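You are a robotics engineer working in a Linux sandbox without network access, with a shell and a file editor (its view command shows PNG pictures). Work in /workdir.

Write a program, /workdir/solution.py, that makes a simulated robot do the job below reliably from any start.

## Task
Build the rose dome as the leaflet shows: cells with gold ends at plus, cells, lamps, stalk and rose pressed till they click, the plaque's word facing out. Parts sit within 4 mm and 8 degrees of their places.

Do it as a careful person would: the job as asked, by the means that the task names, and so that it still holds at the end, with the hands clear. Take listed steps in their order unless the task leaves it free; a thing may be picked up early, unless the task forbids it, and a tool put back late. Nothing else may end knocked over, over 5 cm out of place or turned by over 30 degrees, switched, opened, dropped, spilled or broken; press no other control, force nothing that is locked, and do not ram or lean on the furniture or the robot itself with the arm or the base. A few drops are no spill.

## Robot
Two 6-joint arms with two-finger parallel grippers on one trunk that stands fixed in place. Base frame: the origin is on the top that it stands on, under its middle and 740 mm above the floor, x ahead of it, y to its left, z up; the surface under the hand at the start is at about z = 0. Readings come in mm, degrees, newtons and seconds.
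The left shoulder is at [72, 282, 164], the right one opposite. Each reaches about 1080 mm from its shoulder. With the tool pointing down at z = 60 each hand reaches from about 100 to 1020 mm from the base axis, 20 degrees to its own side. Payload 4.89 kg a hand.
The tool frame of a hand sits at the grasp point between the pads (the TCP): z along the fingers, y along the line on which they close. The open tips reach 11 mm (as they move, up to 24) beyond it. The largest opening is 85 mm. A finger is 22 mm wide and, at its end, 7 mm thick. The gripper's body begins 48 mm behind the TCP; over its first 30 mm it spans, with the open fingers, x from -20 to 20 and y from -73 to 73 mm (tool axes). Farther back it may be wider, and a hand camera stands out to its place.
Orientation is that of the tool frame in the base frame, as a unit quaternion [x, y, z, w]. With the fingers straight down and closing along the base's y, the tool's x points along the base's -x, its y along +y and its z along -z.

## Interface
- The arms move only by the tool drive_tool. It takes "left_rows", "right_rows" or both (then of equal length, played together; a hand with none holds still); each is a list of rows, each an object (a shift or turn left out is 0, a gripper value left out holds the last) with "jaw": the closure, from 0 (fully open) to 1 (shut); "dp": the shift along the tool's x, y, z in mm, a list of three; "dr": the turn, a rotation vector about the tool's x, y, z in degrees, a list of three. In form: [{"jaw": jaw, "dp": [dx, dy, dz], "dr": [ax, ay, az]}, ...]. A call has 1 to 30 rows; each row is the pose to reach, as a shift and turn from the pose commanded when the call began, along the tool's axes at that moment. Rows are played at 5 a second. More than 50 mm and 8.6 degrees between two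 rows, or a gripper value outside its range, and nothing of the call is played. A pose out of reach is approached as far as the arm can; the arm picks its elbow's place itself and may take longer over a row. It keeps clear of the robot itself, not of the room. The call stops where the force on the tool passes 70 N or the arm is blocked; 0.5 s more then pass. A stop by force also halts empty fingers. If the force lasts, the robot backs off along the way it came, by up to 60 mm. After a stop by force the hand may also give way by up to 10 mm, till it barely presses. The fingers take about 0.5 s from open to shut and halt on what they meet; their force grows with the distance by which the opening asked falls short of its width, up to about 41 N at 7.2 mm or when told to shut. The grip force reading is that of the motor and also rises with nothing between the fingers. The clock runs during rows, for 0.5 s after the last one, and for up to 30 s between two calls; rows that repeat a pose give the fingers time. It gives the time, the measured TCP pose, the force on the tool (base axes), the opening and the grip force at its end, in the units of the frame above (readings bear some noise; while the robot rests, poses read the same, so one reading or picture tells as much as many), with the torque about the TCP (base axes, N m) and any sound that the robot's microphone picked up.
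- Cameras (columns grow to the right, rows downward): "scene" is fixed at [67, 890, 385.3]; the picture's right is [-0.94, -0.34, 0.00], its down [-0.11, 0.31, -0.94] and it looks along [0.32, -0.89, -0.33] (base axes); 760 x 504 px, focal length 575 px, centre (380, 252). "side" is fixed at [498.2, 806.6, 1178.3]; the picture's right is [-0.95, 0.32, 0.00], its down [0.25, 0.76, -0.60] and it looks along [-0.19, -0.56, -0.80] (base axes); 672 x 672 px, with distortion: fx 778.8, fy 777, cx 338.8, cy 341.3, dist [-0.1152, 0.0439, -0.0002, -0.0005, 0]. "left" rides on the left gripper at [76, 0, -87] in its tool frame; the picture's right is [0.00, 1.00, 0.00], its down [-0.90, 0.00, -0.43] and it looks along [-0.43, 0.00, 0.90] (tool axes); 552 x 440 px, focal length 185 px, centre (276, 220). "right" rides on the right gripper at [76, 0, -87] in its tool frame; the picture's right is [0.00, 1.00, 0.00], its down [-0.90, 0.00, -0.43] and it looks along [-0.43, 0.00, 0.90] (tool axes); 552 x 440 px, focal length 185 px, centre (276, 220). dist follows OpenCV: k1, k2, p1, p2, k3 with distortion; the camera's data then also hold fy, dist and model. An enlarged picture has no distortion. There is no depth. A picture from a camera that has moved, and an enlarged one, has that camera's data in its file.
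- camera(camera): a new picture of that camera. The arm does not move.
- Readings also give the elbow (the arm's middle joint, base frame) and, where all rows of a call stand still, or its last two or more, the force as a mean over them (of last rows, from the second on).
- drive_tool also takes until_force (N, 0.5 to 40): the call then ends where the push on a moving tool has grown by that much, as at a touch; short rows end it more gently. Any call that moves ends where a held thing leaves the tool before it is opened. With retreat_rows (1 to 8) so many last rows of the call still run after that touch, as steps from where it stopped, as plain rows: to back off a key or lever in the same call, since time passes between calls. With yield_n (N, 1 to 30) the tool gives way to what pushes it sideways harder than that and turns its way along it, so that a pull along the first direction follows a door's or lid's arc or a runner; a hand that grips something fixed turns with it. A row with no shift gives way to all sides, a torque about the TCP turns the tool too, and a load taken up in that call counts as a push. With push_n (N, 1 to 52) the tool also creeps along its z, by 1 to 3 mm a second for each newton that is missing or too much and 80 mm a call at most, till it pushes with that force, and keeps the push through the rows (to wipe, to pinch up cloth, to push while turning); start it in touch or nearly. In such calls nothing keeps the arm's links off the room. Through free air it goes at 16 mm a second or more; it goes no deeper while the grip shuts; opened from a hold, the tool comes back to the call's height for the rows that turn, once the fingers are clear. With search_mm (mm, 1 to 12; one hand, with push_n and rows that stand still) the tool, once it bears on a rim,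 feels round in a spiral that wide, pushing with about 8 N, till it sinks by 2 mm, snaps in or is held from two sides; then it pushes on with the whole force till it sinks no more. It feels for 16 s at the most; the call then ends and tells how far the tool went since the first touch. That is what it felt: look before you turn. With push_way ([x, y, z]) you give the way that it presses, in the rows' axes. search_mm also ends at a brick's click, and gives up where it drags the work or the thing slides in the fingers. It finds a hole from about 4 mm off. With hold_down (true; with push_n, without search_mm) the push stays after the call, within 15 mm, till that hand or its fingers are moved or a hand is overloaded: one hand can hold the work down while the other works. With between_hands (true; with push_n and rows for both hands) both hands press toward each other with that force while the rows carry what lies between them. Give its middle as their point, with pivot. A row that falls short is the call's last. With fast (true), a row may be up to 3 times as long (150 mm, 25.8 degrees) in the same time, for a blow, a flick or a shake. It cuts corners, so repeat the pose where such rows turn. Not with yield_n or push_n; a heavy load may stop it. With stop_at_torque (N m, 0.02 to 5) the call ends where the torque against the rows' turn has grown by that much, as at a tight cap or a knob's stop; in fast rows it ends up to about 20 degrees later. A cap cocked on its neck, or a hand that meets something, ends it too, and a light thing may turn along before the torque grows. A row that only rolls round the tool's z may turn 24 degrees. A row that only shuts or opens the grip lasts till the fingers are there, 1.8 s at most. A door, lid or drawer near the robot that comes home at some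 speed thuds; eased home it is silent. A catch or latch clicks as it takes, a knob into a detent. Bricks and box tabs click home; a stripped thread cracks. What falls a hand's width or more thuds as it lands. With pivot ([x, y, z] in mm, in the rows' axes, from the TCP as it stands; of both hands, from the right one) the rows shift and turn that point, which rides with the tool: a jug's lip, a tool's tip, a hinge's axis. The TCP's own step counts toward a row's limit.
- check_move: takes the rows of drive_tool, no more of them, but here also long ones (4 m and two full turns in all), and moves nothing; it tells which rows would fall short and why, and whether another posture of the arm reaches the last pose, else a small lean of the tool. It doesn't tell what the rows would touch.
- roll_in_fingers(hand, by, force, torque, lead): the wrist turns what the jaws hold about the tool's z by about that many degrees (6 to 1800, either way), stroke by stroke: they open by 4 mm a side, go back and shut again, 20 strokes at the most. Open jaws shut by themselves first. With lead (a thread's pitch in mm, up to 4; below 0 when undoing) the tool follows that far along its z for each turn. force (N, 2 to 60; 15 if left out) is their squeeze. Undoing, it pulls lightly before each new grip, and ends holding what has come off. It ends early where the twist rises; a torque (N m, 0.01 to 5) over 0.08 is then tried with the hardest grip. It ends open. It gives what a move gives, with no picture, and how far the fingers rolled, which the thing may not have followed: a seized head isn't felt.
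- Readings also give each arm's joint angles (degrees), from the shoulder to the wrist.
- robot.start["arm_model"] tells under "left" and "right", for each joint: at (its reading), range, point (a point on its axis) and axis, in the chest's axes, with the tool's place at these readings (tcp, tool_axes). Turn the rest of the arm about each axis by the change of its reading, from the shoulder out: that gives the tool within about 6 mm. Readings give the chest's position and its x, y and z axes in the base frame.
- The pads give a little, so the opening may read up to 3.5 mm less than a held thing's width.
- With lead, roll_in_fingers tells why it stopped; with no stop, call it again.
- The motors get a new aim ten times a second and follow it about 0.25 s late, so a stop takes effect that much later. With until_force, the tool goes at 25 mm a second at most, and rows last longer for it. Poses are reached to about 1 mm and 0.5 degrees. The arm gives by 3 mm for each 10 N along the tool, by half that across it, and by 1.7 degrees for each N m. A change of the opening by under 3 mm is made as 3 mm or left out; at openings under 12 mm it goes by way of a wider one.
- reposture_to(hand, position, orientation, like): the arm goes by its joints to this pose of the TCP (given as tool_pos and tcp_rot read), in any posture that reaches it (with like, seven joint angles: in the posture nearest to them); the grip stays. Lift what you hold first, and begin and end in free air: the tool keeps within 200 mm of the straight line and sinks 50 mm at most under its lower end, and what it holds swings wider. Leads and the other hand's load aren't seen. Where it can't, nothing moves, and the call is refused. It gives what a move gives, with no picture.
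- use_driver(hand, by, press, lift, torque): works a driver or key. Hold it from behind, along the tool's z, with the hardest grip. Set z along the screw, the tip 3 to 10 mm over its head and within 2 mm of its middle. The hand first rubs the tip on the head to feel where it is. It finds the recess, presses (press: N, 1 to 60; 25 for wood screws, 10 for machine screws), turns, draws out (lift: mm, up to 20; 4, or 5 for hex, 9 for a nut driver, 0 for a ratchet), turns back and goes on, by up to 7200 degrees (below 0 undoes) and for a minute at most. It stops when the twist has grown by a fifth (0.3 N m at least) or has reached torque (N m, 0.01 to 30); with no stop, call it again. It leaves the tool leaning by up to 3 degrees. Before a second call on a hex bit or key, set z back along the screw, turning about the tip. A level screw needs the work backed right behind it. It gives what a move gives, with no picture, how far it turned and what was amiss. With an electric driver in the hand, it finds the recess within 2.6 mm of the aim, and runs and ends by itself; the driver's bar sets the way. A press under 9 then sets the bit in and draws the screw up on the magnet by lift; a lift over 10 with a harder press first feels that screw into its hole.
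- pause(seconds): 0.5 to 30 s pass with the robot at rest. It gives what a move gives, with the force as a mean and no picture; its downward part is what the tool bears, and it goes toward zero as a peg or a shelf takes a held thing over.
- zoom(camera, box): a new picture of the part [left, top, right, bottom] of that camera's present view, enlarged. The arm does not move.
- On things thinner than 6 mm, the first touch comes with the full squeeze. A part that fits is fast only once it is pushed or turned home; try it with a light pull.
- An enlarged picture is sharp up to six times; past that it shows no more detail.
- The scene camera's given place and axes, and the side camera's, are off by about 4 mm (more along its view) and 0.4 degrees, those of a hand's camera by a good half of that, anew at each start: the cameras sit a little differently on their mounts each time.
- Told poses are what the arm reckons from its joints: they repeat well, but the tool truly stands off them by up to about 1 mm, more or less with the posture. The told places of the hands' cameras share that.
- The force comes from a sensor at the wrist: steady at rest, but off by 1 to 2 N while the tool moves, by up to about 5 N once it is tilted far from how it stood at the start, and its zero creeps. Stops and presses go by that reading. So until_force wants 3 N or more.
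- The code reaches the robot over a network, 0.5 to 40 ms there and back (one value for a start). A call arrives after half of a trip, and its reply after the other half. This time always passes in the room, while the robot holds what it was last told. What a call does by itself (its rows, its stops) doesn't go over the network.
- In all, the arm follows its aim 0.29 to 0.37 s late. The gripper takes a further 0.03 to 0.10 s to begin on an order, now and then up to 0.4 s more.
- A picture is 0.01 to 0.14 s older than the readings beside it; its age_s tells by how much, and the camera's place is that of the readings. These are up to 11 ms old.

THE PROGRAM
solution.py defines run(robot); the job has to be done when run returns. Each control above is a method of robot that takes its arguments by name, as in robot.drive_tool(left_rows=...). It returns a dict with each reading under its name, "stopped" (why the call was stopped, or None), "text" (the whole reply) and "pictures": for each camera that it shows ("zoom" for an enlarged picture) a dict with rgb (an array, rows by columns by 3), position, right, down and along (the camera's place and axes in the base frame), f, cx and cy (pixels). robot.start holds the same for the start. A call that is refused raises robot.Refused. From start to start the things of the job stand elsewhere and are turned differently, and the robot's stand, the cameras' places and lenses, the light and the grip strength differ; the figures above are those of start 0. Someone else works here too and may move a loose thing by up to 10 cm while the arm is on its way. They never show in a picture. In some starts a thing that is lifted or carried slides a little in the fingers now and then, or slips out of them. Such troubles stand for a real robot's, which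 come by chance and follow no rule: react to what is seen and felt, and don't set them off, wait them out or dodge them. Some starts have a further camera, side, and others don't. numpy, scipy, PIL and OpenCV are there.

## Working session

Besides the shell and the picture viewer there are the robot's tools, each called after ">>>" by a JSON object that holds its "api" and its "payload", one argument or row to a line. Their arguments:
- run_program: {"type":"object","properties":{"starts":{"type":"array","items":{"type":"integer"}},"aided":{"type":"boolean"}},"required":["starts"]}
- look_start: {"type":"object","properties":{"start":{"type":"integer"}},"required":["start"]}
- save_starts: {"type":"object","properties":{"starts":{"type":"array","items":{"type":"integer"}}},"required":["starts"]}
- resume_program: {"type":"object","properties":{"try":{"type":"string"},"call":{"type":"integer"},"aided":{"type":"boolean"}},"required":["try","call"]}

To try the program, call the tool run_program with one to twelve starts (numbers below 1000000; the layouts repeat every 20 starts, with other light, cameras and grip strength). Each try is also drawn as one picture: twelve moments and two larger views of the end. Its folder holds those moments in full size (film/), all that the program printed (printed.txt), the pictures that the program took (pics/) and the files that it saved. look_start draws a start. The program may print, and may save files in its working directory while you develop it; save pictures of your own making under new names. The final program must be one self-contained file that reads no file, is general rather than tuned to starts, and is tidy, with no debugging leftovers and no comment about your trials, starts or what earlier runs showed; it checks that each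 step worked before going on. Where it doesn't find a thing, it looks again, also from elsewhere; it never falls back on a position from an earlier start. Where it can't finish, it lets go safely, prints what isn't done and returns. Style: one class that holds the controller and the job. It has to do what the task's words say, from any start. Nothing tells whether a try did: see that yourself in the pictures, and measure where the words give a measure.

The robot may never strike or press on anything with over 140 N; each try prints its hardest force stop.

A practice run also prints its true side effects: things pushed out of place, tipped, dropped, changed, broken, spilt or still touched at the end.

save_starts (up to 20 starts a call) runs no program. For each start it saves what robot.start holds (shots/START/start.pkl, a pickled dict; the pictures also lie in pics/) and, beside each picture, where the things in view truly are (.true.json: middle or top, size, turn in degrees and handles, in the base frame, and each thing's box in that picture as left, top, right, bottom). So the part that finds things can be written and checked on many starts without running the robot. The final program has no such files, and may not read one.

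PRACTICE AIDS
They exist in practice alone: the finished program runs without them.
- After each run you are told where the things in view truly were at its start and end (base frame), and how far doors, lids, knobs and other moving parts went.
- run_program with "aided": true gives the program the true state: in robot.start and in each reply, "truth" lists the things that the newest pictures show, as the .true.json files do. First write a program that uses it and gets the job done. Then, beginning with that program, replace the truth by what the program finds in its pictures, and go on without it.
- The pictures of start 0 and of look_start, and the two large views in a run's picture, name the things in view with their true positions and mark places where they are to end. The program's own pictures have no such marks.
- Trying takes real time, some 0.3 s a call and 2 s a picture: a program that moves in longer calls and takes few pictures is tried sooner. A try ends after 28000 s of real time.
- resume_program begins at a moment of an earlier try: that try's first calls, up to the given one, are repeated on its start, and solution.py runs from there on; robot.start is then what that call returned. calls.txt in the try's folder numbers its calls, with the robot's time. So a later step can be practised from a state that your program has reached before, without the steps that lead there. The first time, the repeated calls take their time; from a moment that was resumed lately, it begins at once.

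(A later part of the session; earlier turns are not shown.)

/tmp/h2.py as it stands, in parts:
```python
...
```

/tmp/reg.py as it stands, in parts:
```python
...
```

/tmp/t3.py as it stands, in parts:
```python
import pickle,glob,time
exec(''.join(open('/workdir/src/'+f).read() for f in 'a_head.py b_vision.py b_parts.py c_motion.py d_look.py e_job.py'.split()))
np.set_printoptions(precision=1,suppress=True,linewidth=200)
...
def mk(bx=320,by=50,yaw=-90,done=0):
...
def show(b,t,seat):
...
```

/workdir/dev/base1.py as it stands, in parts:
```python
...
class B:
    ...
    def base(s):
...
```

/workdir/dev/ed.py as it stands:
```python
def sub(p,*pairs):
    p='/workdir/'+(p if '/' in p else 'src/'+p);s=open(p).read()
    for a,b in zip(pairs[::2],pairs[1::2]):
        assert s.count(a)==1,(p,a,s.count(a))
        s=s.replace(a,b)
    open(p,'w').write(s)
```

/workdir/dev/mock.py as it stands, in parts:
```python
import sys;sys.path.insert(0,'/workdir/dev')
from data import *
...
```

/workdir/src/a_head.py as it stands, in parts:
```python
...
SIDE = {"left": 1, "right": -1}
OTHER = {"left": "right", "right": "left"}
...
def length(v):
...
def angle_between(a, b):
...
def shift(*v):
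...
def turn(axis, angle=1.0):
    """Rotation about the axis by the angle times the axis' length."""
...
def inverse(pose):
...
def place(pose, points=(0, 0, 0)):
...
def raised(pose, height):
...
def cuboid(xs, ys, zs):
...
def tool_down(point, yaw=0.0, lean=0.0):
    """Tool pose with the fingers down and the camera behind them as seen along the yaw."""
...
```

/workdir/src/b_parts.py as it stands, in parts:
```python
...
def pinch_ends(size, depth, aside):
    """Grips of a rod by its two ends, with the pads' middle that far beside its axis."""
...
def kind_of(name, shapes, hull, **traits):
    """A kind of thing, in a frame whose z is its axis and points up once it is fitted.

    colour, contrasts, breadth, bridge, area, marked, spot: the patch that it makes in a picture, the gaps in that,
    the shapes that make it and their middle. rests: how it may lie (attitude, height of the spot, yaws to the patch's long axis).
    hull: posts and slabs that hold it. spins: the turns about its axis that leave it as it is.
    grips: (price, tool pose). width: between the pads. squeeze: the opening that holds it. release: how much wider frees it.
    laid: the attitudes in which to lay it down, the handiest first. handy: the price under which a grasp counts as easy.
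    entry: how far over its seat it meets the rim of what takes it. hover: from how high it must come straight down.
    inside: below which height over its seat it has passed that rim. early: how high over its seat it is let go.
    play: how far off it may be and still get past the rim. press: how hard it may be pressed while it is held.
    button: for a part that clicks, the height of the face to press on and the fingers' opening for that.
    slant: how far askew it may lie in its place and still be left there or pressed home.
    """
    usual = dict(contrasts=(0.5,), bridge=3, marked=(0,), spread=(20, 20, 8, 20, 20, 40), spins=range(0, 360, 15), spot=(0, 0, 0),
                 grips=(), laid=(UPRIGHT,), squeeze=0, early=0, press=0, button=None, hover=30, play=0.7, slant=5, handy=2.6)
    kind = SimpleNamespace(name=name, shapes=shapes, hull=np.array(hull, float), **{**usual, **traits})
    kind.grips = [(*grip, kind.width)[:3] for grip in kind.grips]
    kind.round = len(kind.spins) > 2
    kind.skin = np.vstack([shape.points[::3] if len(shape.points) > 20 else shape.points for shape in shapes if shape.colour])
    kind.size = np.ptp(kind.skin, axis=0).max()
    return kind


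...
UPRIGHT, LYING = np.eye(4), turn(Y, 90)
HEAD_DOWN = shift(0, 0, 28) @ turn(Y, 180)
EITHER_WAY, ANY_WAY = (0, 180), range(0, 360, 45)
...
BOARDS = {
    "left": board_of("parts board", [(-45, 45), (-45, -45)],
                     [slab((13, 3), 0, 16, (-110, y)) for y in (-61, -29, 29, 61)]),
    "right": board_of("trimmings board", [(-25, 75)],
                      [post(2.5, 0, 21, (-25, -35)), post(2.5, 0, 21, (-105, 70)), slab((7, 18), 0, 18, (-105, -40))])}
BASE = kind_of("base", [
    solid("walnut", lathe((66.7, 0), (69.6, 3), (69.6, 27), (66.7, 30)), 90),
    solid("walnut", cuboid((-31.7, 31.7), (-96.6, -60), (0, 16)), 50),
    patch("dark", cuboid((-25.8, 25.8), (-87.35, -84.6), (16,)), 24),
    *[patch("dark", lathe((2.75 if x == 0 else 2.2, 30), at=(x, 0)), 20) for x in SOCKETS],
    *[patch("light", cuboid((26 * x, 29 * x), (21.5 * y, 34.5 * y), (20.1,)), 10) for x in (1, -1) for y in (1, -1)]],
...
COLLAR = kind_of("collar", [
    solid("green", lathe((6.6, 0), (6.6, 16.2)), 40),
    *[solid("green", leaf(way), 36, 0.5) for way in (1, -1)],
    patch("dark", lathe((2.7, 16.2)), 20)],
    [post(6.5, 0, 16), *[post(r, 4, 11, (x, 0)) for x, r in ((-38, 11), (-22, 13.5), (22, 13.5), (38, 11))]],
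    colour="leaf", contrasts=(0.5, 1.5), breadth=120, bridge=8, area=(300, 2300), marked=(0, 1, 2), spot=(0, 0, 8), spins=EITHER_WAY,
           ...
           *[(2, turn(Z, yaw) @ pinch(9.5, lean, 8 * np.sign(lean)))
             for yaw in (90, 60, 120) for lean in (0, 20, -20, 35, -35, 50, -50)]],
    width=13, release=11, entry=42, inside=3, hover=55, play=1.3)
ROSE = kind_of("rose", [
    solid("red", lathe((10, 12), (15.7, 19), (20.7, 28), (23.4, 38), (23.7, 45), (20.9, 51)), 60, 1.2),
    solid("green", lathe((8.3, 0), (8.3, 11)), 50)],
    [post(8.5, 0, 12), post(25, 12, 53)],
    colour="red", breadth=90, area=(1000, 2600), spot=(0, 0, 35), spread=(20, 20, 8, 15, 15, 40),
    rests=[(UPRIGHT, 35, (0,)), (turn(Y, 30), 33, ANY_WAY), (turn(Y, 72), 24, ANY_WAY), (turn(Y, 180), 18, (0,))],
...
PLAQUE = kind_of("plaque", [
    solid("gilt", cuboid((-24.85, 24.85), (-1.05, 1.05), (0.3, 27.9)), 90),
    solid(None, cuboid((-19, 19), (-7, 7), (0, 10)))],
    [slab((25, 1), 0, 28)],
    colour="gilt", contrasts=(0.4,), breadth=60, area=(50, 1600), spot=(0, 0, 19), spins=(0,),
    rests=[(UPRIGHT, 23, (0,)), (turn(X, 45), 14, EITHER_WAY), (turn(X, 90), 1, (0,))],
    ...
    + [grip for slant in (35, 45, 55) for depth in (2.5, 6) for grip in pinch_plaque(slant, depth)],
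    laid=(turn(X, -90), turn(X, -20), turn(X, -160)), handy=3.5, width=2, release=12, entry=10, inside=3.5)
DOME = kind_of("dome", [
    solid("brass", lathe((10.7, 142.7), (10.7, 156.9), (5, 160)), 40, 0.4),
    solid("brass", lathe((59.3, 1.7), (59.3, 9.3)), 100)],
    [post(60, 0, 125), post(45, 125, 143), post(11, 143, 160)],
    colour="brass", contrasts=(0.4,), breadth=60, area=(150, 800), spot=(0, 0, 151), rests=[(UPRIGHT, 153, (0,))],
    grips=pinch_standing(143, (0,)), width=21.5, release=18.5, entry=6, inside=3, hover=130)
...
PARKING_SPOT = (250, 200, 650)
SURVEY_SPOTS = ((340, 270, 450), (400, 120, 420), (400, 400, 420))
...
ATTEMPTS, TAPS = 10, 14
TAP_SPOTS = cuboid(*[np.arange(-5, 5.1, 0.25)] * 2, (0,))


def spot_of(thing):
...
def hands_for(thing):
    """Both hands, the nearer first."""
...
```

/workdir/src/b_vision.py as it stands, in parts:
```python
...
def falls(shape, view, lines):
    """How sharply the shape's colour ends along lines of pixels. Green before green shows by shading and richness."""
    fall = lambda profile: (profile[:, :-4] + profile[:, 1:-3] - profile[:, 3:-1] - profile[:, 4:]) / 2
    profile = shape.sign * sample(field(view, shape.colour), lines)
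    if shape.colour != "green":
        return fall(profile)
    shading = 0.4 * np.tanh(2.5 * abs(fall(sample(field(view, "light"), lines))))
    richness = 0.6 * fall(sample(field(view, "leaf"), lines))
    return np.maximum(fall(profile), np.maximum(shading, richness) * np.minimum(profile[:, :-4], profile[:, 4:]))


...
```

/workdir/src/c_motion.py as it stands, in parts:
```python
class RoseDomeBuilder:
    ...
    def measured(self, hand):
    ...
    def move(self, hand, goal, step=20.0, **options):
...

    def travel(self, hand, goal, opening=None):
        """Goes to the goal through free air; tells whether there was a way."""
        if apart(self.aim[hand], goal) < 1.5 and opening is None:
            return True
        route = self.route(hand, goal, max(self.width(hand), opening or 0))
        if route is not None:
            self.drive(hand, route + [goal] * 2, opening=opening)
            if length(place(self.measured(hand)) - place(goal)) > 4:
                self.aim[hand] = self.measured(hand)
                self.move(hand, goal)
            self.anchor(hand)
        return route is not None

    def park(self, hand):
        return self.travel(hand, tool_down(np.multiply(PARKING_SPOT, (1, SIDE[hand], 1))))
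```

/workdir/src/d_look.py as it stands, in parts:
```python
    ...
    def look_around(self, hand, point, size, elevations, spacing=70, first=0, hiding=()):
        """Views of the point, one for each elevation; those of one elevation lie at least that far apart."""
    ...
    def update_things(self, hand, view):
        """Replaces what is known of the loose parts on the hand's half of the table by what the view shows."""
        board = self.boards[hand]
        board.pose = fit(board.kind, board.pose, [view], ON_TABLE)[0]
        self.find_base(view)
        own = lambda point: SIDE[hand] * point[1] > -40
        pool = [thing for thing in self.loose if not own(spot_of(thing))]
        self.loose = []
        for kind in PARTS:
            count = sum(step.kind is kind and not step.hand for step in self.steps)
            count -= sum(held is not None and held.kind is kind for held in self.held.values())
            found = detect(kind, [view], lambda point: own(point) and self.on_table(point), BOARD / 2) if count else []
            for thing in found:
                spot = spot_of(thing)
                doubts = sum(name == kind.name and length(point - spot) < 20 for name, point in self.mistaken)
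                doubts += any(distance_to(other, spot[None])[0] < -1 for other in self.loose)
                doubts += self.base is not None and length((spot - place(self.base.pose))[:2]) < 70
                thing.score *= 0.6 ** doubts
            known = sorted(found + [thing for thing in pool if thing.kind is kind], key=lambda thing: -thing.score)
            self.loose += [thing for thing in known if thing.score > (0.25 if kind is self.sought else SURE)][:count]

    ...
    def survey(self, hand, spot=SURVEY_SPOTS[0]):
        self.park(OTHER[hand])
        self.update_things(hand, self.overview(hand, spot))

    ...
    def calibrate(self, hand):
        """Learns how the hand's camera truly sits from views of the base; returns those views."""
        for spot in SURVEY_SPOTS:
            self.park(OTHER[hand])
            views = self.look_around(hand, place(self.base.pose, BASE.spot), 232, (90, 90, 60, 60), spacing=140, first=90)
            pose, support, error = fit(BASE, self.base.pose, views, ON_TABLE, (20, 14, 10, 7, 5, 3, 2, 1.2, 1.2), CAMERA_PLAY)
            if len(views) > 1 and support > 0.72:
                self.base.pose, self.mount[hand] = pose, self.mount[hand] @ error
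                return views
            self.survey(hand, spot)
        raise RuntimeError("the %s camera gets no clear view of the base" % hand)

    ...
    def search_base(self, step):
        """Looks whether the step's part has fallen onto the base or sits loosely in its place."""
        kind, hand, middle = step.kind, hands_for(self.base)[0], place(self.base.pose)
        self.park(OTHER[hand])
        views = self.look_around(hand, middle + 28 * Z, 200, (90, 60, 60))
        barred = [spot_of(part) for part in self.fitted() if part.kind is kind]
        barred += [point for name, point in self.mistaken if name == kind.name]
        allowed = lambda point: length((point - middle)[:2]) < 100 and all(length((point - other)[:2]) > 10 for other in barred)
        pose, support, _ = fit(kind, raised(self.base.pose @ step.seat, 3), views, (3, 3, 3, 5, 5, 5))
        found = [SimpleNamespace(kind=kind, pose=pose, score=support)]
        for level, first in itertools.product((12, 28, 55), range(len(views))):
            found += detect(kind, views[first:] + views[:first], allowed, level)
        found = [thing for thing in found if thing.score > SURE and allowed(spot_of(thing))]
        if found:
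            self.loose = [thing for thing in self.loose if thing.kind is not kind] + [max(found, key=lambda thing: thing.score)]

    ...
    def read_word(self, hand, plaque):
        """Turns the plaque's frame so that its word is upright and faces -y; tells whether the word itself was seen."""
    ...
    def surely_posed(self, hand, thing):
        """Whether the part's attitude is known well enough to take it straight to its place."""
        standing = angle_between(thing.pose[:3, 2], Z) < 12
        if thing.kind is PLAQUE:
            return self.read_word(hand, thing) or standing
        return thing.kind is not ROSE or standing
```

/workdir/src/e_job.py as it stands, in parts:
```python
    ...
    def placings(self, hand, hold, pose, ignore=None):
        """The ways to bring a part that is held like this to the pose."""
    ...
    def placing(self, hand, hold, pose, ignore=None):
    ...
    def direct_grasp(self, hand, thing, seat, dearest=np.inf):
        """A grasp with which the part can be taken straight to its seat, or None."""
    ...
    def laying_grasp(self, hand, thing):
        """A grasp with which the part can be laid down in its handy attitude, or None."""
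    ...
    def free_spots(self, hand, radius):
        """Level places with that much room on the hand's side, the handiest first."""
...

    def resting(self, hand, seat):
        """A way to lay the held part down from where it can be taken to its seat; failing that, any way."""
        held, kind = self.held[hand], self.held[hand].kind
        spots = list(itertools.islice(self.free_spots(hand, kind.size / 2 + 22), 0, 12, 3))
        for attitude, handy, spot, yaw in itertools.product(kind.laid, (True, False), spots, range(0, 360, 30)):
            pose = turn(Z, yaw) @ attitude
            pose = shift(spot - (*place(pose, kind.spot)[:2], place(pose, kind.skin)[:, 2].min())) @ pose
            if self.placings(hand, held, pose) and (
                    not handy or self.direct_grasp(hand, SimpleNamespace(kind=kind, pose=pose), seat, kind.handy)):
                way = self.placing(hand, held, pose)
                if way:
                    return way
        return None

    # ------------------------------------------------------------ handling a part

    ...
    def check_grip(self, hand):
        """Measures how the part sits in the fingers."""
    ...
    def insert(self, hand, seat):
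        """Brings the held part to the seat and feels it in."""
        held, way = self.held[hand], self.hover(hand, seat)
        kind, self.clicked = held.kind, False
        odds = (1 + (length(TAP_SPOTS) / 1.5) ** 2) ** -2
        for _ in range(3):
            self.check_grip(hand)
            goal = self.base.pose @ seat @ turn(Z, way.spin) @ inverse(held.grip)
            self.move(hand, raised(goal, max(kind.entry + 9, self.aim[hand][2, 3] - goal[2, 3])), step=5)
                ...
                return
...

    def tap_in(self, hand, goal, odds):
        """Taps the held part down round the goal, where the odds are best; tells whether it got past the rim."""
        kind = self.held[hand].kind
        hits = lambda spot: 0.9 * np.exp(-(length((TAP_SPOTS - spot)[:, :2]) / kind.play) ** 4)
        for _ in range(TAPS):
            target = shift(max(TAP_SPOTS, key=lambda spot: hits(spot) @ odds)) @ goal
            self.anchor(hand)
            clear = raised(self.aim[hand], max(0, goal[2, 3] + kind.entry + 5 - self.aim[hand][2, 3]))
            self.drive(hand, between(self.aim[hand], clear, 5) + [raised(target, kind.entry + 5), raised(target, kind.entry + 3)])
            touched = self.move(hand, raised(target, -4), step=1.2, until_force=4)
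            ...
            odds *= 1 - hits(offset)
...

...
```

```bash
cd /workdir && sed -i 's/richness = 0.6 \*/richness = 0.35 */' src/b_vision.py && python3 /tmp/h2.py | grep -A1 stalk; python3 /tmp/reg.py src stalk; grep -H "check_grip plaque" runs/04*/log.txt | cut -c6-170; grep -h "check_grip" runs/04[0145]*/log.txt | awk '{k=$3; if(!(k in m)||$5<m[k])m[k]=$5; n[k]++; if($5<0.4)l[k]++} END{for(k in m)print k,m[k],n[k],l[k]}'
```

```text
runs/045_start89/k1175_search_base_stalk.pkl 1.0s
   0.76 [ 0.  -0.1  0.3] 108 107
--
runs/045_start90/k1312_search_base_stalk.pkl 0.9s
   0.76 [-0.7 -0.1 -0.7] 40 39
--
runs/045_start96/k0712_search_base_stalk.pkl 0.9s
   0.66 [ 0.8 -0.5 -0.6] 1 0
src stalk examine 28 sup min/med 0.75 0.91 xy 0.69 z 0.42 tilt 0.24
src stalk in_place 17 sup min/med 0.58 0.70 xy 0.77 z 0.82 tilt 0.59
src stalk pick 27 sup min/med 0.72 0.92 xy 0.64 z 0.32 tilt 0.31
src stalk check_grip 22 sup min/med 0.60 0.75 xy 0.78 z 0.57 tilt 0.81
040_start44/log.txt:  #561 check_grip plaque sup 0.95 moved [-0.8 -0.3 -0.3] [ 0.4 -2.1 -0. ] [185.   76.5  50.2] err [0.  1.5 0.2] tilt 1.9/0 dyaw 0.2
040_start47/log.txt:  #528 check_grip plaque sup 0.99 moved [ 0.   0.  -0.1] [ 0.1 -0.3 -0. ] [366.5 -38.6  49.7] err [-0.5  0.4 -0.3] tilt 0.4/0 dyaw 0.2
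040_start51/log.txt:  #483 check_grip plaque sup 0.92 moved [-0.4  0.2 -0.1] [ 0.  -0.1  0.1] [473.8  37.7  50.1] err [ 0.8 -0.3  0.1] tilt 0.2/0 dyaw -0.3
040_start52/log.txt:  #693 check_grip plaque sup 0.99 moved [ 0.7 -0.3  0.6] [-0.1  2.1 -0.3] [372.7 -18.3  49.5] err [-0.3 -2.3  0.5] tilt 2.1/2 dyaw 0.5
040_start53/log.txt:  #531 check_grip plaque sup 0.93 moved [ 0.3 -0.4  0.3] [-0.3 -0.1 -0.3] [345.3  73.4  50.7] err [-0.7  0.4 -0.3] tilt 0.7/0 dyaw 0.0
040_start53/log.txt:  #665 check_grip plaque sup 0.97 moved [-0.6 -0.1  0. ] [-0.4 -3.  -0.2] [345.2  72.6  49.6] err [ 0.2 -0.4 -0.4] tilt 3.1/0 dyaw 0.4
040_start55/log.txt:  #526 check_grip plaque sup 0.73 moved [ 0.1 -0.1  0.1] [-0.1 -0.4 -0. ] [355.1 -21.7  50.7] err [ 0.1  0.3 -0.3] tilt 0.2/0 dyaw 0.1
041_start60/log.txt:  #515 check_grip plaque sup 0.96 moved [-0.7 -0.  -0.1] [-0.4 -2.5 -0.2] [215.2 -13.4  50.4] err [-0.8  0.6  0.4] tilt 4.0/3 dyaw -0.6
041_start62/log.txt:  #619 check_grip plaque sup 0.88 moved [-0.9  0.8 -0.3] [ 0.3 -2.4 -0.5] [206.9 121.1  50. ] err [-1.1  1.1 -0. ] tilt 3.6/3 dyaw 0.9
041_start63/log.txt:  #647 check_grip plaque sup 0.94 moved [ 0.1 -0.  -0. ] [ 0.1 -0.1 -0.1] [305.5  31.5  50.3] err [ 0.5 -0.5 -0.7] tilt 2.9/3 dyaw 0.2
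041_start65/log.txt:  #582 check_grip plaque sup 0.08 moved [-0.1 -0.2 -0.1] [ 0.   0.1 -0.1] [389.  -31.8  50.1] err [ 0.  -0.8  1.1] tilt 2.6/3 dyaw -0.1
045_start97/log.txt:  #1195 check_grip plaque sup 0.97 moved [0.4 0.1 0.1] [ 0.1 -0.4 -0.2] [362.6   0.1  50.2] err [-0.4  0.1  0.2] tilt 3.1/2 dyaw 0.2
plaque 0.08 12 1
rose 0.54 24 
cell 0.47 37 
stalk 0.35 22 5
deck 0.66 64 
dome 0.65 19 
lamp 0.42 51 
collar 0.42 18 
```

```bash
cd /workdir && cat > /tmp/e7.py <<'E'
import sys; sys.path.insert(0,'/workdir/dev')
from ed import sub
sub('c_motion.py',
'''    def travel(self, hand, goal, opening=None):
        """Goes to the goal through free air; tells whether there was a way."""
''','''    def go(self, hand, goal, opening=None):
        """Goes to the goal through free air; tells whether there was a way."""
''',
'''        return self.travel(hand, tool_down(np.multiply(PARKING_SPOT, (1, SIDE[hand], 1))))
''','''        if not self.go(hand, tool_down(np.multiply(PARKING_SPOT, (1, SIDE[hand], 1)))):
            raise RuntimeError("the %s hand finds no way to stand aside" % hand)

    def travel(self, hand, goal, opening=None):
        """Like go, once the other arm is out of the way."""
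        self.park(OTHER[hand])
        return self.go(hand, goal, opening)
''',
'''        self.loose = []
''','''        self.rack = None
        self.loose = []
''')
sub('d_look.py',
'''        self.park(OTHER[hand])
        self.update_things(hand, self.overview''','''        self.update_things(hand, self.overview''',
'''            self.park(OTHER[hand])
            views = self.look_around(hand, place(self.base.pose, BASE.spot), 232''','''            views = self.look_around(hand, place(self.base.pose, BASE.spot), 232''',
'''        self.park(OTHER[hand])
        views = self.look_around(hand, middle + 28''','''        views = self.look_around(hand, middle + 28''',
'''        if thing.kind is PLAQUE:
            return self.read_word(hand, thing) or standing
        return thing.kind is not ROSE or standing
''','''        if thing.kind is not PLAQUE:
            return thing.kind is not ROSE or standing
        if standing and self.rack is None:
            self.rack = thing.pose
        return self.read_word(hand, thing) or (standing and thing.pose[2, 2] > 0)
''')
sub('b_parts.py',
', slant=5, handy=2.6)',', slant=5)',' handy: the price under which a grasp counts as easy.','',
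'laid=(turn(X, -90), turn(X, -20), turn(X, -160)), handy=3.5,','laid=(UPRIGHT, turn(X, -90), HEAD_DOWN),',
'''(0, 20, -20, 35, -35, 50, -50)]],
    width=13,''','''(0, 20, -20, 35, -35, 50, -50)],
           *[(price + 1, turn(Z, 90) @ tool, size) for price, tool, size in pinch_ends(16, 2, 0)]],
    laid=(UPRIGHT, turn(X, 59), turn(X, -59)), width=13,''',
'''TAP_SPOTS = cuboid(*[np.arange(-5, 5.1, 0.25)] * 2, (0,))
''','''TAP_SPOTS = cuboid(*[np.arange(-5, 5.1, 0.25)] * 2, (0,))
TAP_ODDS = (1 + (length(TAP_SPOTS) / 1.5) ** 2) ** -2
''')
s=open('/workdir/src/e_job.py').read()
a,b=s.index('    def resting(self'),s.index('    # ------------------------------------------------------------ handling a part')
s=s[:a]+'''    def resting_poses(self, hand, kind, attitude):
        """Where a part can be left in this attitude. The plaque stands only in its rack."""
        if kind is PLAQUE and abs(attitude[2, 2]) > 0.9:
            return [self.rack @ turn(Z, face) @ attitude for face in EITHER_WAY if self.rack is not None]
        poses = [turn(Z, yaw) @ attitude for yaw in range(0, 360, 30)]
        return [shift(spot - (*place(pose, kind.spot)[:2], place(pose, kind.skin)[:, 2].min())) @ pose
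                for spot in itertools.islice(self.free_spots(hand, kind.size / 2 + 22), 0, 12, 3) for pose in poses]

    def resting(self, hand, seat):
        """A way to lay the held part down from where it can be taken to its seat; failing that, any way."""
        held, kind = self.held[hand], self.held[hand].kind
        for attitude, handy in itertools.product(kind.laid, (True, False)):
            for pose in self.resting_poses(hand, kind, attitude):
                if self.placings(hand, held, pose) and (
                        not handy or self.direct_grasp(hand, SimpleNamespace(kind=kind, pose=pose), seat, dearest=2.6)):
                    way = self.placing(hand, held, pose)
                    if way:
                        return way
        return None

'''+s[b:]
open('/workdir/src/e_job.py','w').write(s)
sub('e_job.py',
'''        odds = (1 + (length(TAP_SPOTS) / 1.5) ** 2) ** -2
''','''        odds = TAP_ODDS.copy()
''',
'''        kind = self.held[hand].kind
        way = self.resting(hand, seat)
        if way and self.travel(hand, way.poses[0]):
            self.move(hand, raised(way.tool, 8), step=5, until_force=4)
        self.move(hand, raised(self.aim[hand], -self.aim[hand][2, 3]), step=2, until_force=3)
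        self.loose.append(SimpleNamespace(kind=kind, pose=self.measured(hand) @ self.held[hand].grip, score=1.0))
''','''        held, way = self.held[hand], self.resting(hand, seat)
        self.clicked = False
        if way and self.travel(hand, way.poses[0]):
            rest = way.tool @ held.grip
            if held.kind is PLAQUE and abs(rest[2, 2]) > 0.9:
                self.check_grip(hand)
                self.tap_in(hand, rest @ inverse(held.grip), TAP_ODDS.copy())
                self.move(hand, raised(self.aim[hand], 2))
            else:
                self.move(hand, raised(way.tool, 8), step=5, until_force=4)
        self.move(hand, raised(self.aim[hand], -self.aim[hand][2, 3]), step=2, until_force=3)
        self.loose.append(SimpleNamespace(kind=held.kind, pose=self.measured(hand) @ held.grip, score=1.0))
''',
'''        for spot in SURVEY_SPOTS:
            hands = hands_for(known''','''        for spot in np.roll(SURVEY_SPOTS, -sum(name == kind.name for name, _ in self.mistaken), axis=0):
            hands = hands_for(known''')
E
python3 /tmp/e7.py && cat >> /tmp/t3.py <<'E'
E
cat > /tmp/t4.py <<'E'
exec(open('/tmp/t3.py').read().split("if __name__")[0])
b=mk(done=6);seat=b.steps[6].seat
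b.boards={'right':SimpleNamespace(kind=BOARDS['right'],pose=shift(360,-230,0))}
for yaw in (53,233):
  for tilt in (59,-59):
    t=SimpleNamespace(kind=COLLAR,pose=shift(365.9,-275.5,18.3)@turn(Z,yaw)@turn(X,tilt)@shift(0,0,-8.5))
    dome=SimpleNamespace(kind=DOME,pose=shift(457,-247,8));b.loose=[t,dome]
    g=b.laying_grasp('right',t);print(yaw,tilt,g and (g.price,g.style,g.width,angle_between(g.tool[:3,2],-Z)))
    if g:
        b.loose=[dome];b.held['right']=g;t0=time.time();w=b.resting('right',seat);b.held['right']=None
        print('   rest',w and (place(w.tool@g.grip),angle_between((w.tool@g.grip)[:3,2],Z)),time.time()-t0)
b=mk(390,-59,71,done=8);seat=b.steps[8].seat;b.leaflet=shift(540,-72,0)
b.boards={'right':SimpleNamespace(kind=BOARDS['right'],pose=shift(360,-340,0))};b.rack=shift(255,-380,8)@turn(Z,-91)
for name,p in (('lean',shift(3,-75,25.5)@turn(X,-45)),('leanback',shift(3,-75,25.5)@turn(X,-45)@turn(Z,180)),('leanflip',shift(3,-75,25.5)@turn(X,-45)@turn(Y,180)),('flat2',shift(-110,80,1)@turn(X,90)),('flat3',shift(-110,80,1)@turn(X,-90))):
    t=SimpleNamespace(kind=PLAQUE,pose=b.base.pose@p@shift(0,0,-14));print(name,show(b,t,seat))
    g=b.laying_grasp('right',t)
    if g:
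        b.loose=[];b.held['right']=g;t0=time.time();w=b.resting('right',seat);b.held['right']=None
        print('   rest',w and (place(w.tool@g.grip),angle_between((w.tool@g.grip)[:3,2],Z)),time.time()-t0)
E
python3 /tmp/t4.py
```

```text
53 59 (np.float64(14.332961021979909), 24, 16, np.float64(30.999999999999993))
   rest (array([ 380. , -453.1,    6.7]), np.float64(59.00000000000001)) 1.506544589996338
53 -59 (np.float64(3.032674961454271), 6, 13, np.float64(24.000000000000004))
   rest (array([ 380., -460.,    0.]), np.float64(0.0)) 0.8171164989471436
233 59 (np.float64(3.032674961454271), 6, 13, np.float64(23.99999999999999))
   rest (array([ 380., -460.,    0.]), np.float64(0.0)) 0.8124337196350098
233 -59 (np.float64(14.332961021979916), 24, 16, np.float64(30.999999999999993))
   rest (array([ 380. , -453.1,    6.7]), np.float64(59.00000000000001)) 1.6234197616577148
lean l D[None] L[p3.6 st56 w50 op62 tilt10] 0.1s | r D[None] L[p3.4 st56 w50 op62 tilt10] 0.1s
   rest None 0.6283817291259766
leanback l D[None] L[p3.6 st58 w50 op62 tilt10] 0.1s | r D[None] L[p3.4 st58 w50 op62 tilt10] 0.1s
   rest None 0.4336278438568115
leanflip l D[None] L[p29.2 st60 w50 op62 tilt10] 0.1s | r D[None] L[p29.1 st60 w50 op62 tilt10] 0.1s
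   rest None 0.6801166534423828
flat2 l D[None] L[p3.5 st50 w50 op62 tilt35] 0.3s | r D[None] L[p3.5 st50 w50 op62 tilt35] 0.2s
   rest None 0.46932220458984375
flat3 l D[None] L[p3.6 st49 w50 op62 tilt35] 0.2s | r D[None] L[p3.7 st49 w50 op62 tilt35] 0.2s
   rest (array([ 255., -380.,    8.]), np.float64(0.0)) 0.2417588233947754
```

```bash
cd /workdir; ls; wc -l src/*; cat mk.sh; cat src/a_head.py src/c_motion.py
```

```text
dev
mk.sh
pics
runs
shots
solution.py
src
src_bak1
src_bak2
src_bak3
src_bak4
start0
tools_dump.py
  160 src/a_head.py
  247 src/b_parts.py
  270 src/b_vision.py
  223 src/c_motion.py
  209 src/d_look.py
  402 src/e_job.py
    3 src/z_run.py
 1514 total
#!/bin/bash
# mk.sh [debug-file ...]
cd /workdir/src; cat a_head.py b_vision.py b_parts.py c_motion.py d_look.py e_job.py z_run.py > ../solution.py; cd ..
for f in "$@"; do cat dev/$f >> solution.py; done
python3 -c "import ast;ast.parse(open('/workdir/solution.py').read())" && wc -l solution.py
"""Builds the rose dome: cells, moss deck, lamps, stalk, leaf collar, rose, plaque and glass dome.

Lengths are in mm, angles in degrees, forces in N. A pose is a 4x4 matrix in the robot's base frame.
"""
import contextlib
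import itertools
from types import SimpleNamespace

import cv2
import numpy as np
from scipy.spatial.transform import Rotation

X, Y, Z = np.eye(3)
HANDS = ("left", "right")
SIDE = {"left": 1, "right": -1}
OTHER = {"left": "right", "right": "left"}


# ---------------------------------------------------------------- geometry

def unit(v):
    v = np.asarray(v, float)
    return v / np.maximum(np.linalg.norm(v, axis=-1, keepdims=True), 1e-9)


def length(v):
    return np.linalg.norm(v, axis=-1)


def heading(angle):
    return np.array([np.cos(np.radians(angle)), np.sin(np.radians(angle)), 0.0])


def bearing(v):
    return np.degrees(np.arctan2(v[1], v[0]))


def angle_between(a, b):
    return np.degrees(np.arccos(np.clip(unit(a) @ unit(b), -1, 1)))


def wrap(angle, period=360):
    return (angle + period / 2) % period - period / 2


def shift(*v):
    pose = np.eye(4)
    pose[:3, 3] = v if len(v) == 3 else v[0]
    return pose


def turn(axis, angle=1.0):
    """Rotation about the axis by the angle times the axis' length."""
    pose = np.eye(4)
    pose[:3, :3] = cv2.Rodrigues(np.radians(np.asarray(axis, float) * angle))[0]
    return pose


def frame(origin, z, x):
    """Pose at the origin with the given z axis and its x axis as near to x as can be."""
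    z = unit(z)
    y = unit(np.cross(z, x))
    pose = shift(origin)
    pose[:3, :3] = np.column_stack([np.cross(y, z), y, z])
    return pose


def inverse(pose):
    back = np.eye(4)
    back[:3, :3] = pose[:3, :3].T
    back[:3, 3] = -pose[:3, :3].T @ pose[:3, 3]
    return back


def place(pose, points=(0, 0, 0)):
    return np.asarray(points, float) @ pose[:3, :3].T + pose[:3, 3]


def twist(pose):
    """Shift and rotation vector of a pose."""
    return pose[:3, 3].copy(), Rotation.from_matrix(pose[:3, :3]).as_rotvec(degrees=True)


def apart(pose, other):
    """How far two poses are apart, a degree counting as a millimetre."""
    return length(np.concatenate(twist(inverse(pose) @ other)))


def between(start, goal, step=40.0):
    """Poses along the straight line to the goal, the start left out."""
    move, spin = twist(inverse(start) @ goal)
    count = int(max(1, np.ceil(length(move) / step), np.ceil(length(spin) / 7.0)))
    return [start @ shift(move * k / count) @ turn(spin, k / count) for k in range(1, count + 1)]


def thinned(poses, count):
    return [poses[int(round(k))] for k in np.linspace(0, len(poses) - 1, min(count, len(poses)) + 1)[1:]]


def raised(pose, height):
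    return shift(0, 0, height) @ pose


def drawn_back(tool, distance):
    return tool @ shift(0, 0, -distance)


def moved_spheres(pose, spheres):
    return np.column_stack([place(pose, spheres[:, :3]), spheres[:, 3]])


def lathe(*profile, at=(0, 0)):
    """Points on circles given as (radius, height)."""
    around = np.linspace(0, 2 * np.pi, 60, endpoint=False)
    return np.vstack([np.column_stack([at[0] + r * np.cos(around), at[1] + r * np.sin(around), np.full(60, z)])
                      for r, z in profile])


def cuboid(xs, ys, zs):
    return np.array(list(itertools.product(xs, ys, zs)), float)


# ---------------------------------------------------------------- the hand

PAD, TIP, WIDEST = 11.0, 24.0, 85.0


def tool_down(point, yaw=0.0, lean=0.0):
    """Tool pose with the fingers down and the camera behind them as seen along the yaw."""
    return shift(point) @ turn(Z, yaw) @ turn(Y, 180.0 - lean)


def finger_reach(opening):
    """How far the finger tips stand beyond the TCP."""
    return np.interp(opening, [0, 9, 17, 25, 34.4, 51, 68.5, 85], [23.8, 24.2, 24.1, 23.8, 23, 20.7, 16.9, 10.8])


def finger_spheres(opening):
    """Small spheres (x, y, z, radius) that outline the fingers in the tool's frame."""
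    section = [(0, 0, 0), (3.2, 0, 0), (6.4, 0, 0), (0, 6, 1), (6.4, 6, 1), (12.8, 6, 1),
               (0, 14, 1.5), (12.8, 14, 1.5), (0, 25, 1.5), (12.8, 25, 1.5), (14, 36, 6)]
    return np.array([(x, side * (opening / 2 + out), finger_reach(opening) - back, radius)
                     for x in np.linspace(-PAD, PAD, 5) for side in (1, -1) for out, back, radius in section])


def gripper_spheres(opening):
    knuckle = 41 + 11 * opening / WIDEST
    return np.array([(0, y, -63, 22) for y in (-knuckle, -20, 20, knuckle)]
                    + [(0, -46, -86, 20), (0, 46, -86, 20), (0, 0, -105, 44), (45, 0, -100, 22), (80, 0, -98, 26),
                       (-42, -10, -97, 21), (-42, 10, -97, 21), (-42, 0, -118, 24)], float)


def finger_solids(opening):
    """Convex pieces that cover the fingers as their camera sees them."""
    half, tip, across = opening / 2, finger_reach(opening), (-PAD - 0.5, PAD + 0.5)
    pieces = [cuboid(across, (half - 0.3, half + 7), (tip + 0.4, tip - 38)),
              cuboid(across, (half, half + 13.5), (tip - 5, tip - 38)),
              np.vstack([cuboid((-14, 14), (half + 4, half + 26), (tip - 24,)), cuboid((-20, 20), (12, 75), (-55,))])]
    return [piece * (1, side, 1) for piece in pieces for side in (1, -1)]


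class RoseDomeBuilder:
    """The controller of the two arms and the job that they do. A step that fails raises RuntimeError."""

    def __init__(self, robot):
        self.robot = robot
        self.troubles = (RuntimeError, robot.Refused)
        self.reply = robot.start
        self.arm = {hand: self.arm_geometry(hand) for hand in HANDS}
        self.aim = {hand: self.measured(hand) for hand in HANDS}
        self.lens = {hand: robot.start["pictures"][hand] for hand in HANDS}
        self.mount = {hand: inverse(self.aim[hand]) @ camera_pose(self.lens[hand]) for hand in HANDS}
        self.gains = {}
        self.clicked = False
        self.leaflet = None
        self.wall = -np.inf
        self.boards = {}
        self.base = None
        self.rack = None
        self.loose = []
        self.steps = [SimpleNamespace(kind=kind, seat=seat, begun=False, hand=None, done=False) for kind, seat in STEPS]
        self.held = {hand: None for hand in HANDS}
        self.sought = None
        self.mistaken = []
        self.tried = []
        self.failed_grasps = []

    # ------------------------------------------------------------ arms and obstacles

    def arm_geometry(self, hand):
        model = self.robot.start["arm_model"][hand]
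        point, axis = np.array(model["point"]), np.array(model["axis"])
        across = axis[1]
        return SimpleNamespace(
            foot=point[0] + self.robot.start["chest position"],
            offset=(point[5] - point[0]) @ across,
            upper=length(np.cross(point[3] - point[1], across)),
            fore=length(np.cross(point[4] - point[3], across)),
            wrist=abs((point[6] - point[5]) @ axis[5]),
            tool=abs((np.array(model["tcp"]) - point[5]) @ axis[6]),
            roll_limit=model["range"][6][1] - 4)

    def wrist_axes(self, hand, point, along):
        """Wrist centre, the axis that shoulder and elbow turn about, and the axis of the fifth joint."""
        arm = self.arm[hand]
        centre = point - arm.tool * along
        out = (centre - arm.foot)[:2]
        swing = np.degrees(np.arcsin(np.clip(arm.offset / length(out), -1, 1)))
        across = heading(bearing(out) - swing + 90)
        return centre, across, unit(np.cross(along, across))

    def outreach(self, hand, pose):
        """The level way from the arm's foot to its wrist."""
        return (place(drawn_back(pose, self.arm[hand].tool)) - self.arm[hand].foot) * (1, 1, 0)

    def roll_of(self, hand, pose):
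        fifth = self.wrist_axes(hand, pose[:3, 3], pose[:3, 2])[2]
        return np.degrees(np.arctan2(-fifth @ pose[:3, 1], -fifth @ pose[:3, 0]))

    def rolled(self, hand, point, along, roll):
        return frame(point, along, -self.wrist_axes(hand, point, along)[2]) @ turn(Z, -roll)

    def arm_spheres(self, hand, pose, opening):
        """Spheres that cover the arm behind the fingers, or None where the arm can't take the pose."""
        arm = self.arm[hand]
        centre, across, fifth = self.wrist_axes(hand, pose[:3, 3], pose[:3, 2])
        knuckle = centre - arm.wrist * fifth
        wrist = knuckle - arm.offset * across
        span = wrist - arm.foot
        far = length(span)
        if (not 150 < far < arm.upper + arm.fore - 8 or span @ np.cross(across, Z) < 60
                or abs(across @ pose[:3, 2]) > 0.93 or abs(self.roll_of(hand, pose)) > arm.roll_limit):
            return None
        ahead = (arm.upper ** 2 - arm.fore ** 2 + far ** 2) / (2 * far)
        elbow = arm.foot + unit(span) * ahead + unit(np.cross(span, across)) * np.sqrt(arm.upper ** 2 - ahead ** 2)
        links = np.vstack([np.linspace(a, b, n) for a, b, n in (
            (elbow, wrist, 8), (wrist, knuckle, 3), (knuckle, centre, 3), (centre, place(pose, -150 * Z), 3))])
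        return np.vstack([np.column_stack([links, np.full(len(links), 58.0)]), moved_spheres(pose, gripper_spheres(opening))])

    def fitted(self):
        """The parts that a hand has put on the base."""
        return [SimpleNamespace(kind=step.kind, pose=self.base.pose @ step.seat) for step in self.steps if step.hand]

    def things(self):
        """The kind and pose of all that is known to stand on the table."""
        return [*self.boards.values(), *self.loose, *self.fitted()] + ([self.base] if self.base else [])

    def gaps(self, point, ignore=None):
        """How far the points are from the table, the leaflet, the walls and the known things."""
        gap = np.minimum(point[:, 2], point[:, 1] - self.wall)
        if self.leaflet is not None:
            up_slope, along, out = place(inverse(self.leaflet @ LEAFLET.face), point).T
            sheet = np.maximum.reduce([out, abs(along) - LEAFLET.half[1], point[:, 2] - LEAFLET.height])
            gap = np.minimum.reduce([gap, sheet, LEAFLET.depth - place(inverse(self.leaflet), point)[:, 0]])
        for thing in self.things():
            if thing is not ignore:
                gap = np.minimum(gap, distance_to(thing, point))
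        return gap

    def clearance(self, spheres, ignore=None):
        return (self.gaps(spheres[:, :3], ignore) - spheres[:, 3]).min()

    def arm_clear(self, hand, pose, opening, margin=3.0, ignore=None):
        spheres = self.arm_spheres(hand, pose, opening)
        return spheres is not None and self.clearance(spheres, ignore) > margin

    def free(self, hand, pose, opening, margin=10.0):
        """Whether the arm, the fingers and what they hold are all in free air."""
        spheres = finger_spheres(opening)
        if self.held[hand]:
            skin = place(self.held[hand].grip, self.held[hand].kind.skin)
            spheres = np.vstack([spheres, np.column_stack([skin, np.full(len(skin), 2.0)])])
        return self.arm_clear(hand, pose, opening, margin) and self.clearance(moved_spheres(pose, spheres)) > margin

    # ------------------------------------------------------------ motion

    def measured(self, hand):
        pose = shift(self.reply[hand + "_tool_pos"])
        pose[:3, :3] = Rotation.from_quat(self.reply[hand + "_tcp_rot"]).as_matrix()
        return pose

    def width(self, hand):
        return self.reply[hand + "_width"]

    def push(self, hand):
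        return self.reply[hand + "_contact_force"][2]

    def rows(self, hand, poses):
        """The poses as rows whose turns run on smoothly, also past half a turn."""
        rows, last = [], np.zeros(3)
        for pose in poses:
            move, spin = twist(inverse(self.aim[hand]) @ pose)
            last = min((spin, spin - 360 * unit(spin)), key=lambda way: length(way - last))
            rows.append({"dp": move.tolist(), "dr": last.tolist()})
        return rows

    def drive(self, hand, poses, opening=None, until_force=None):
        """Plays the poses; tells whether a touch ended the move."""
        options = {"until_force": until_force} if until_force else {}
        jaw = {} if opening is None else {"jaw": float(np.clip(1 - opening / WIDEST, 0, 1))}
        for first in range(0, len(poses), 25):
            start, chunk = self.aim[hand], poses[first:first + 25]
            self.reply = self.robot.drive_tool(**{hand + "_rows": [{**row, **jaw} for row in self.rows(hand, chunk)]}, **options)
            self.clicked |= "snap" in str(self.reply.get("heard", ""))
            stop = self.reply["stopped"] or ("out of reach" if "out of reach" in self.reply["text"] else None)
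            if stop and "lies on the row" in stop:
                way = unit(place(chunk[-1]) - place(start))
                self.aim[hand] = shift(way * ((place(self.measured(hand)) - place(start)) @ way)) @ start
                return True
            self.aim[hand] = self.measured(hand) if stop else chunk[-1]
            if self.reply["stopped"] or apart(self.aim[hand], chunk[-1]) > 2.5:
                raise RuntimeError("the %s hand was stopped: %s" % (hand, stop))
        return False

    def move(self, hand, goal, step=20.0, **options):
        return self.drive(hand, between(self.aim[hand], goal, step) + [goal], **options)

    def anchor(self, hand):
        """Reckons the next moves from where the tool is measured to be, so that small errors don't add up."""
        self.aim[hand] = shift(place(self.measured(hand)) - place(self.aim[hand])) @ self.aim[hand]

    def set_opening(self, hand, opening):
        self.drive(hand, [self.aim[hand]] * 4, opening=opening)

    def crossing(self, hand, start, goal):
        """Poses that swing round the arm's foot and keep the last joint inside its range."""
        foot = self.arm[hand].foot * (1, 1, 0)
        ends = np.array([[length((place(pose) - foot)[:2]), bearing(place(pose) - foot), pose[2, 3],
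                          self.roll_of(hand, pose), *pose[:3, 2]] for pose in (start, goal)])

        def pose_at(share):
            radius, swing, height, roll, *along = ends[0] + share * (ends[1] - ends[0])
            return self.rolled(hand, foot + radius * heading(swing) + height * Z, unit(along), roll)

        knots = [pose_at(share) for share in np.linspace(0, 1, 9)]
        legs = [twist(inverse(a) @ b) for a, b in zip(knots, knots[1:])]
        count = int(np.ceil(8 * max(max(length(move) / 30, length(spin) / 7) for move, spin in legs) + 1e-6))
        return [pose_at(k / count) for k in range(1, count + 1)]

    def routes(self, hand, start, goal, opening):
        """Ways through free air, the lowest first: up, across and down."""
        lowest = min(start[2, 3], goal[2, 3])
        for height in np.arange(lowest, max(start[2, 3], goal[2, 3], 400) + 30, 30):
            up, over = (raised(end, max(0, height - end[2, 3])) for end in (start, goal))
            across = self.crossing(hand, up, over)
            if all(self.free(hand, pose, opening) for pose in across[:-1]):
                yield (between(start, up, 30) if height > start[2, 3] else []) + across + between(over, goal, 30)

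    def route(self, hand, goal, opening, then=()):
        """A way to the goal from which the further poses are in reach too, or None."""
        start, leads = self.aim[hand], [[]]
        if length(self.outreach(hand, start)) < CRAMPED:
            lead = between(start, shift(60 * unit(self.outreach(hand, start))) @ start, 20)
            leads += [lead] if all(self.free(hand, pose, opening, 4) for pose in lead) else []
        for lead in leads:
            for route in itertools.islice(self.routes(hand, (lead or [start])[-1], goal, opening), 0, 7, 3):
                rows = self.rows(hand, lead[-1:] + thinned(route, 16) + list(then))
                if "every row is in reach" in self.robot.check_move(**{hand + "_rows": rows})["text"]:
                    return lead + route
        return None

    def go(self, hand, goal, opening=None):
        """Goes to the goal through free air; tells whether there was a way."""
        if apart(self.aim[hand], goal) < 1.5 and opening is None:
            return True
        route = self.route(hand, goal, max(self.width(hand), opening or 0))
        if route is not None:
            self.drive(hand, route + [goal] * 2, opening=opening)
            if length(place(self.measured(hand)) - place(goal)) > 4:
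                self.aim[hand] = self.measured(hand)
                self.move(hand, goal)
            self.anchor(hand)
        return route is not None

    def park(self, hand):
        if not self.go(hand, tool_down(np.multiply(PARKING_SPOT, (1, SIDE[hand], 1)))):
            raise RuntimeError("the %s hand finds no way to stand aside" % hand)

    def travel(self, hand, goal, opening=None):
        """Like go, once the other arm is out of the way."""
        self.park(OTHER[hand])
        return self.go(hand, goal, opening)
```

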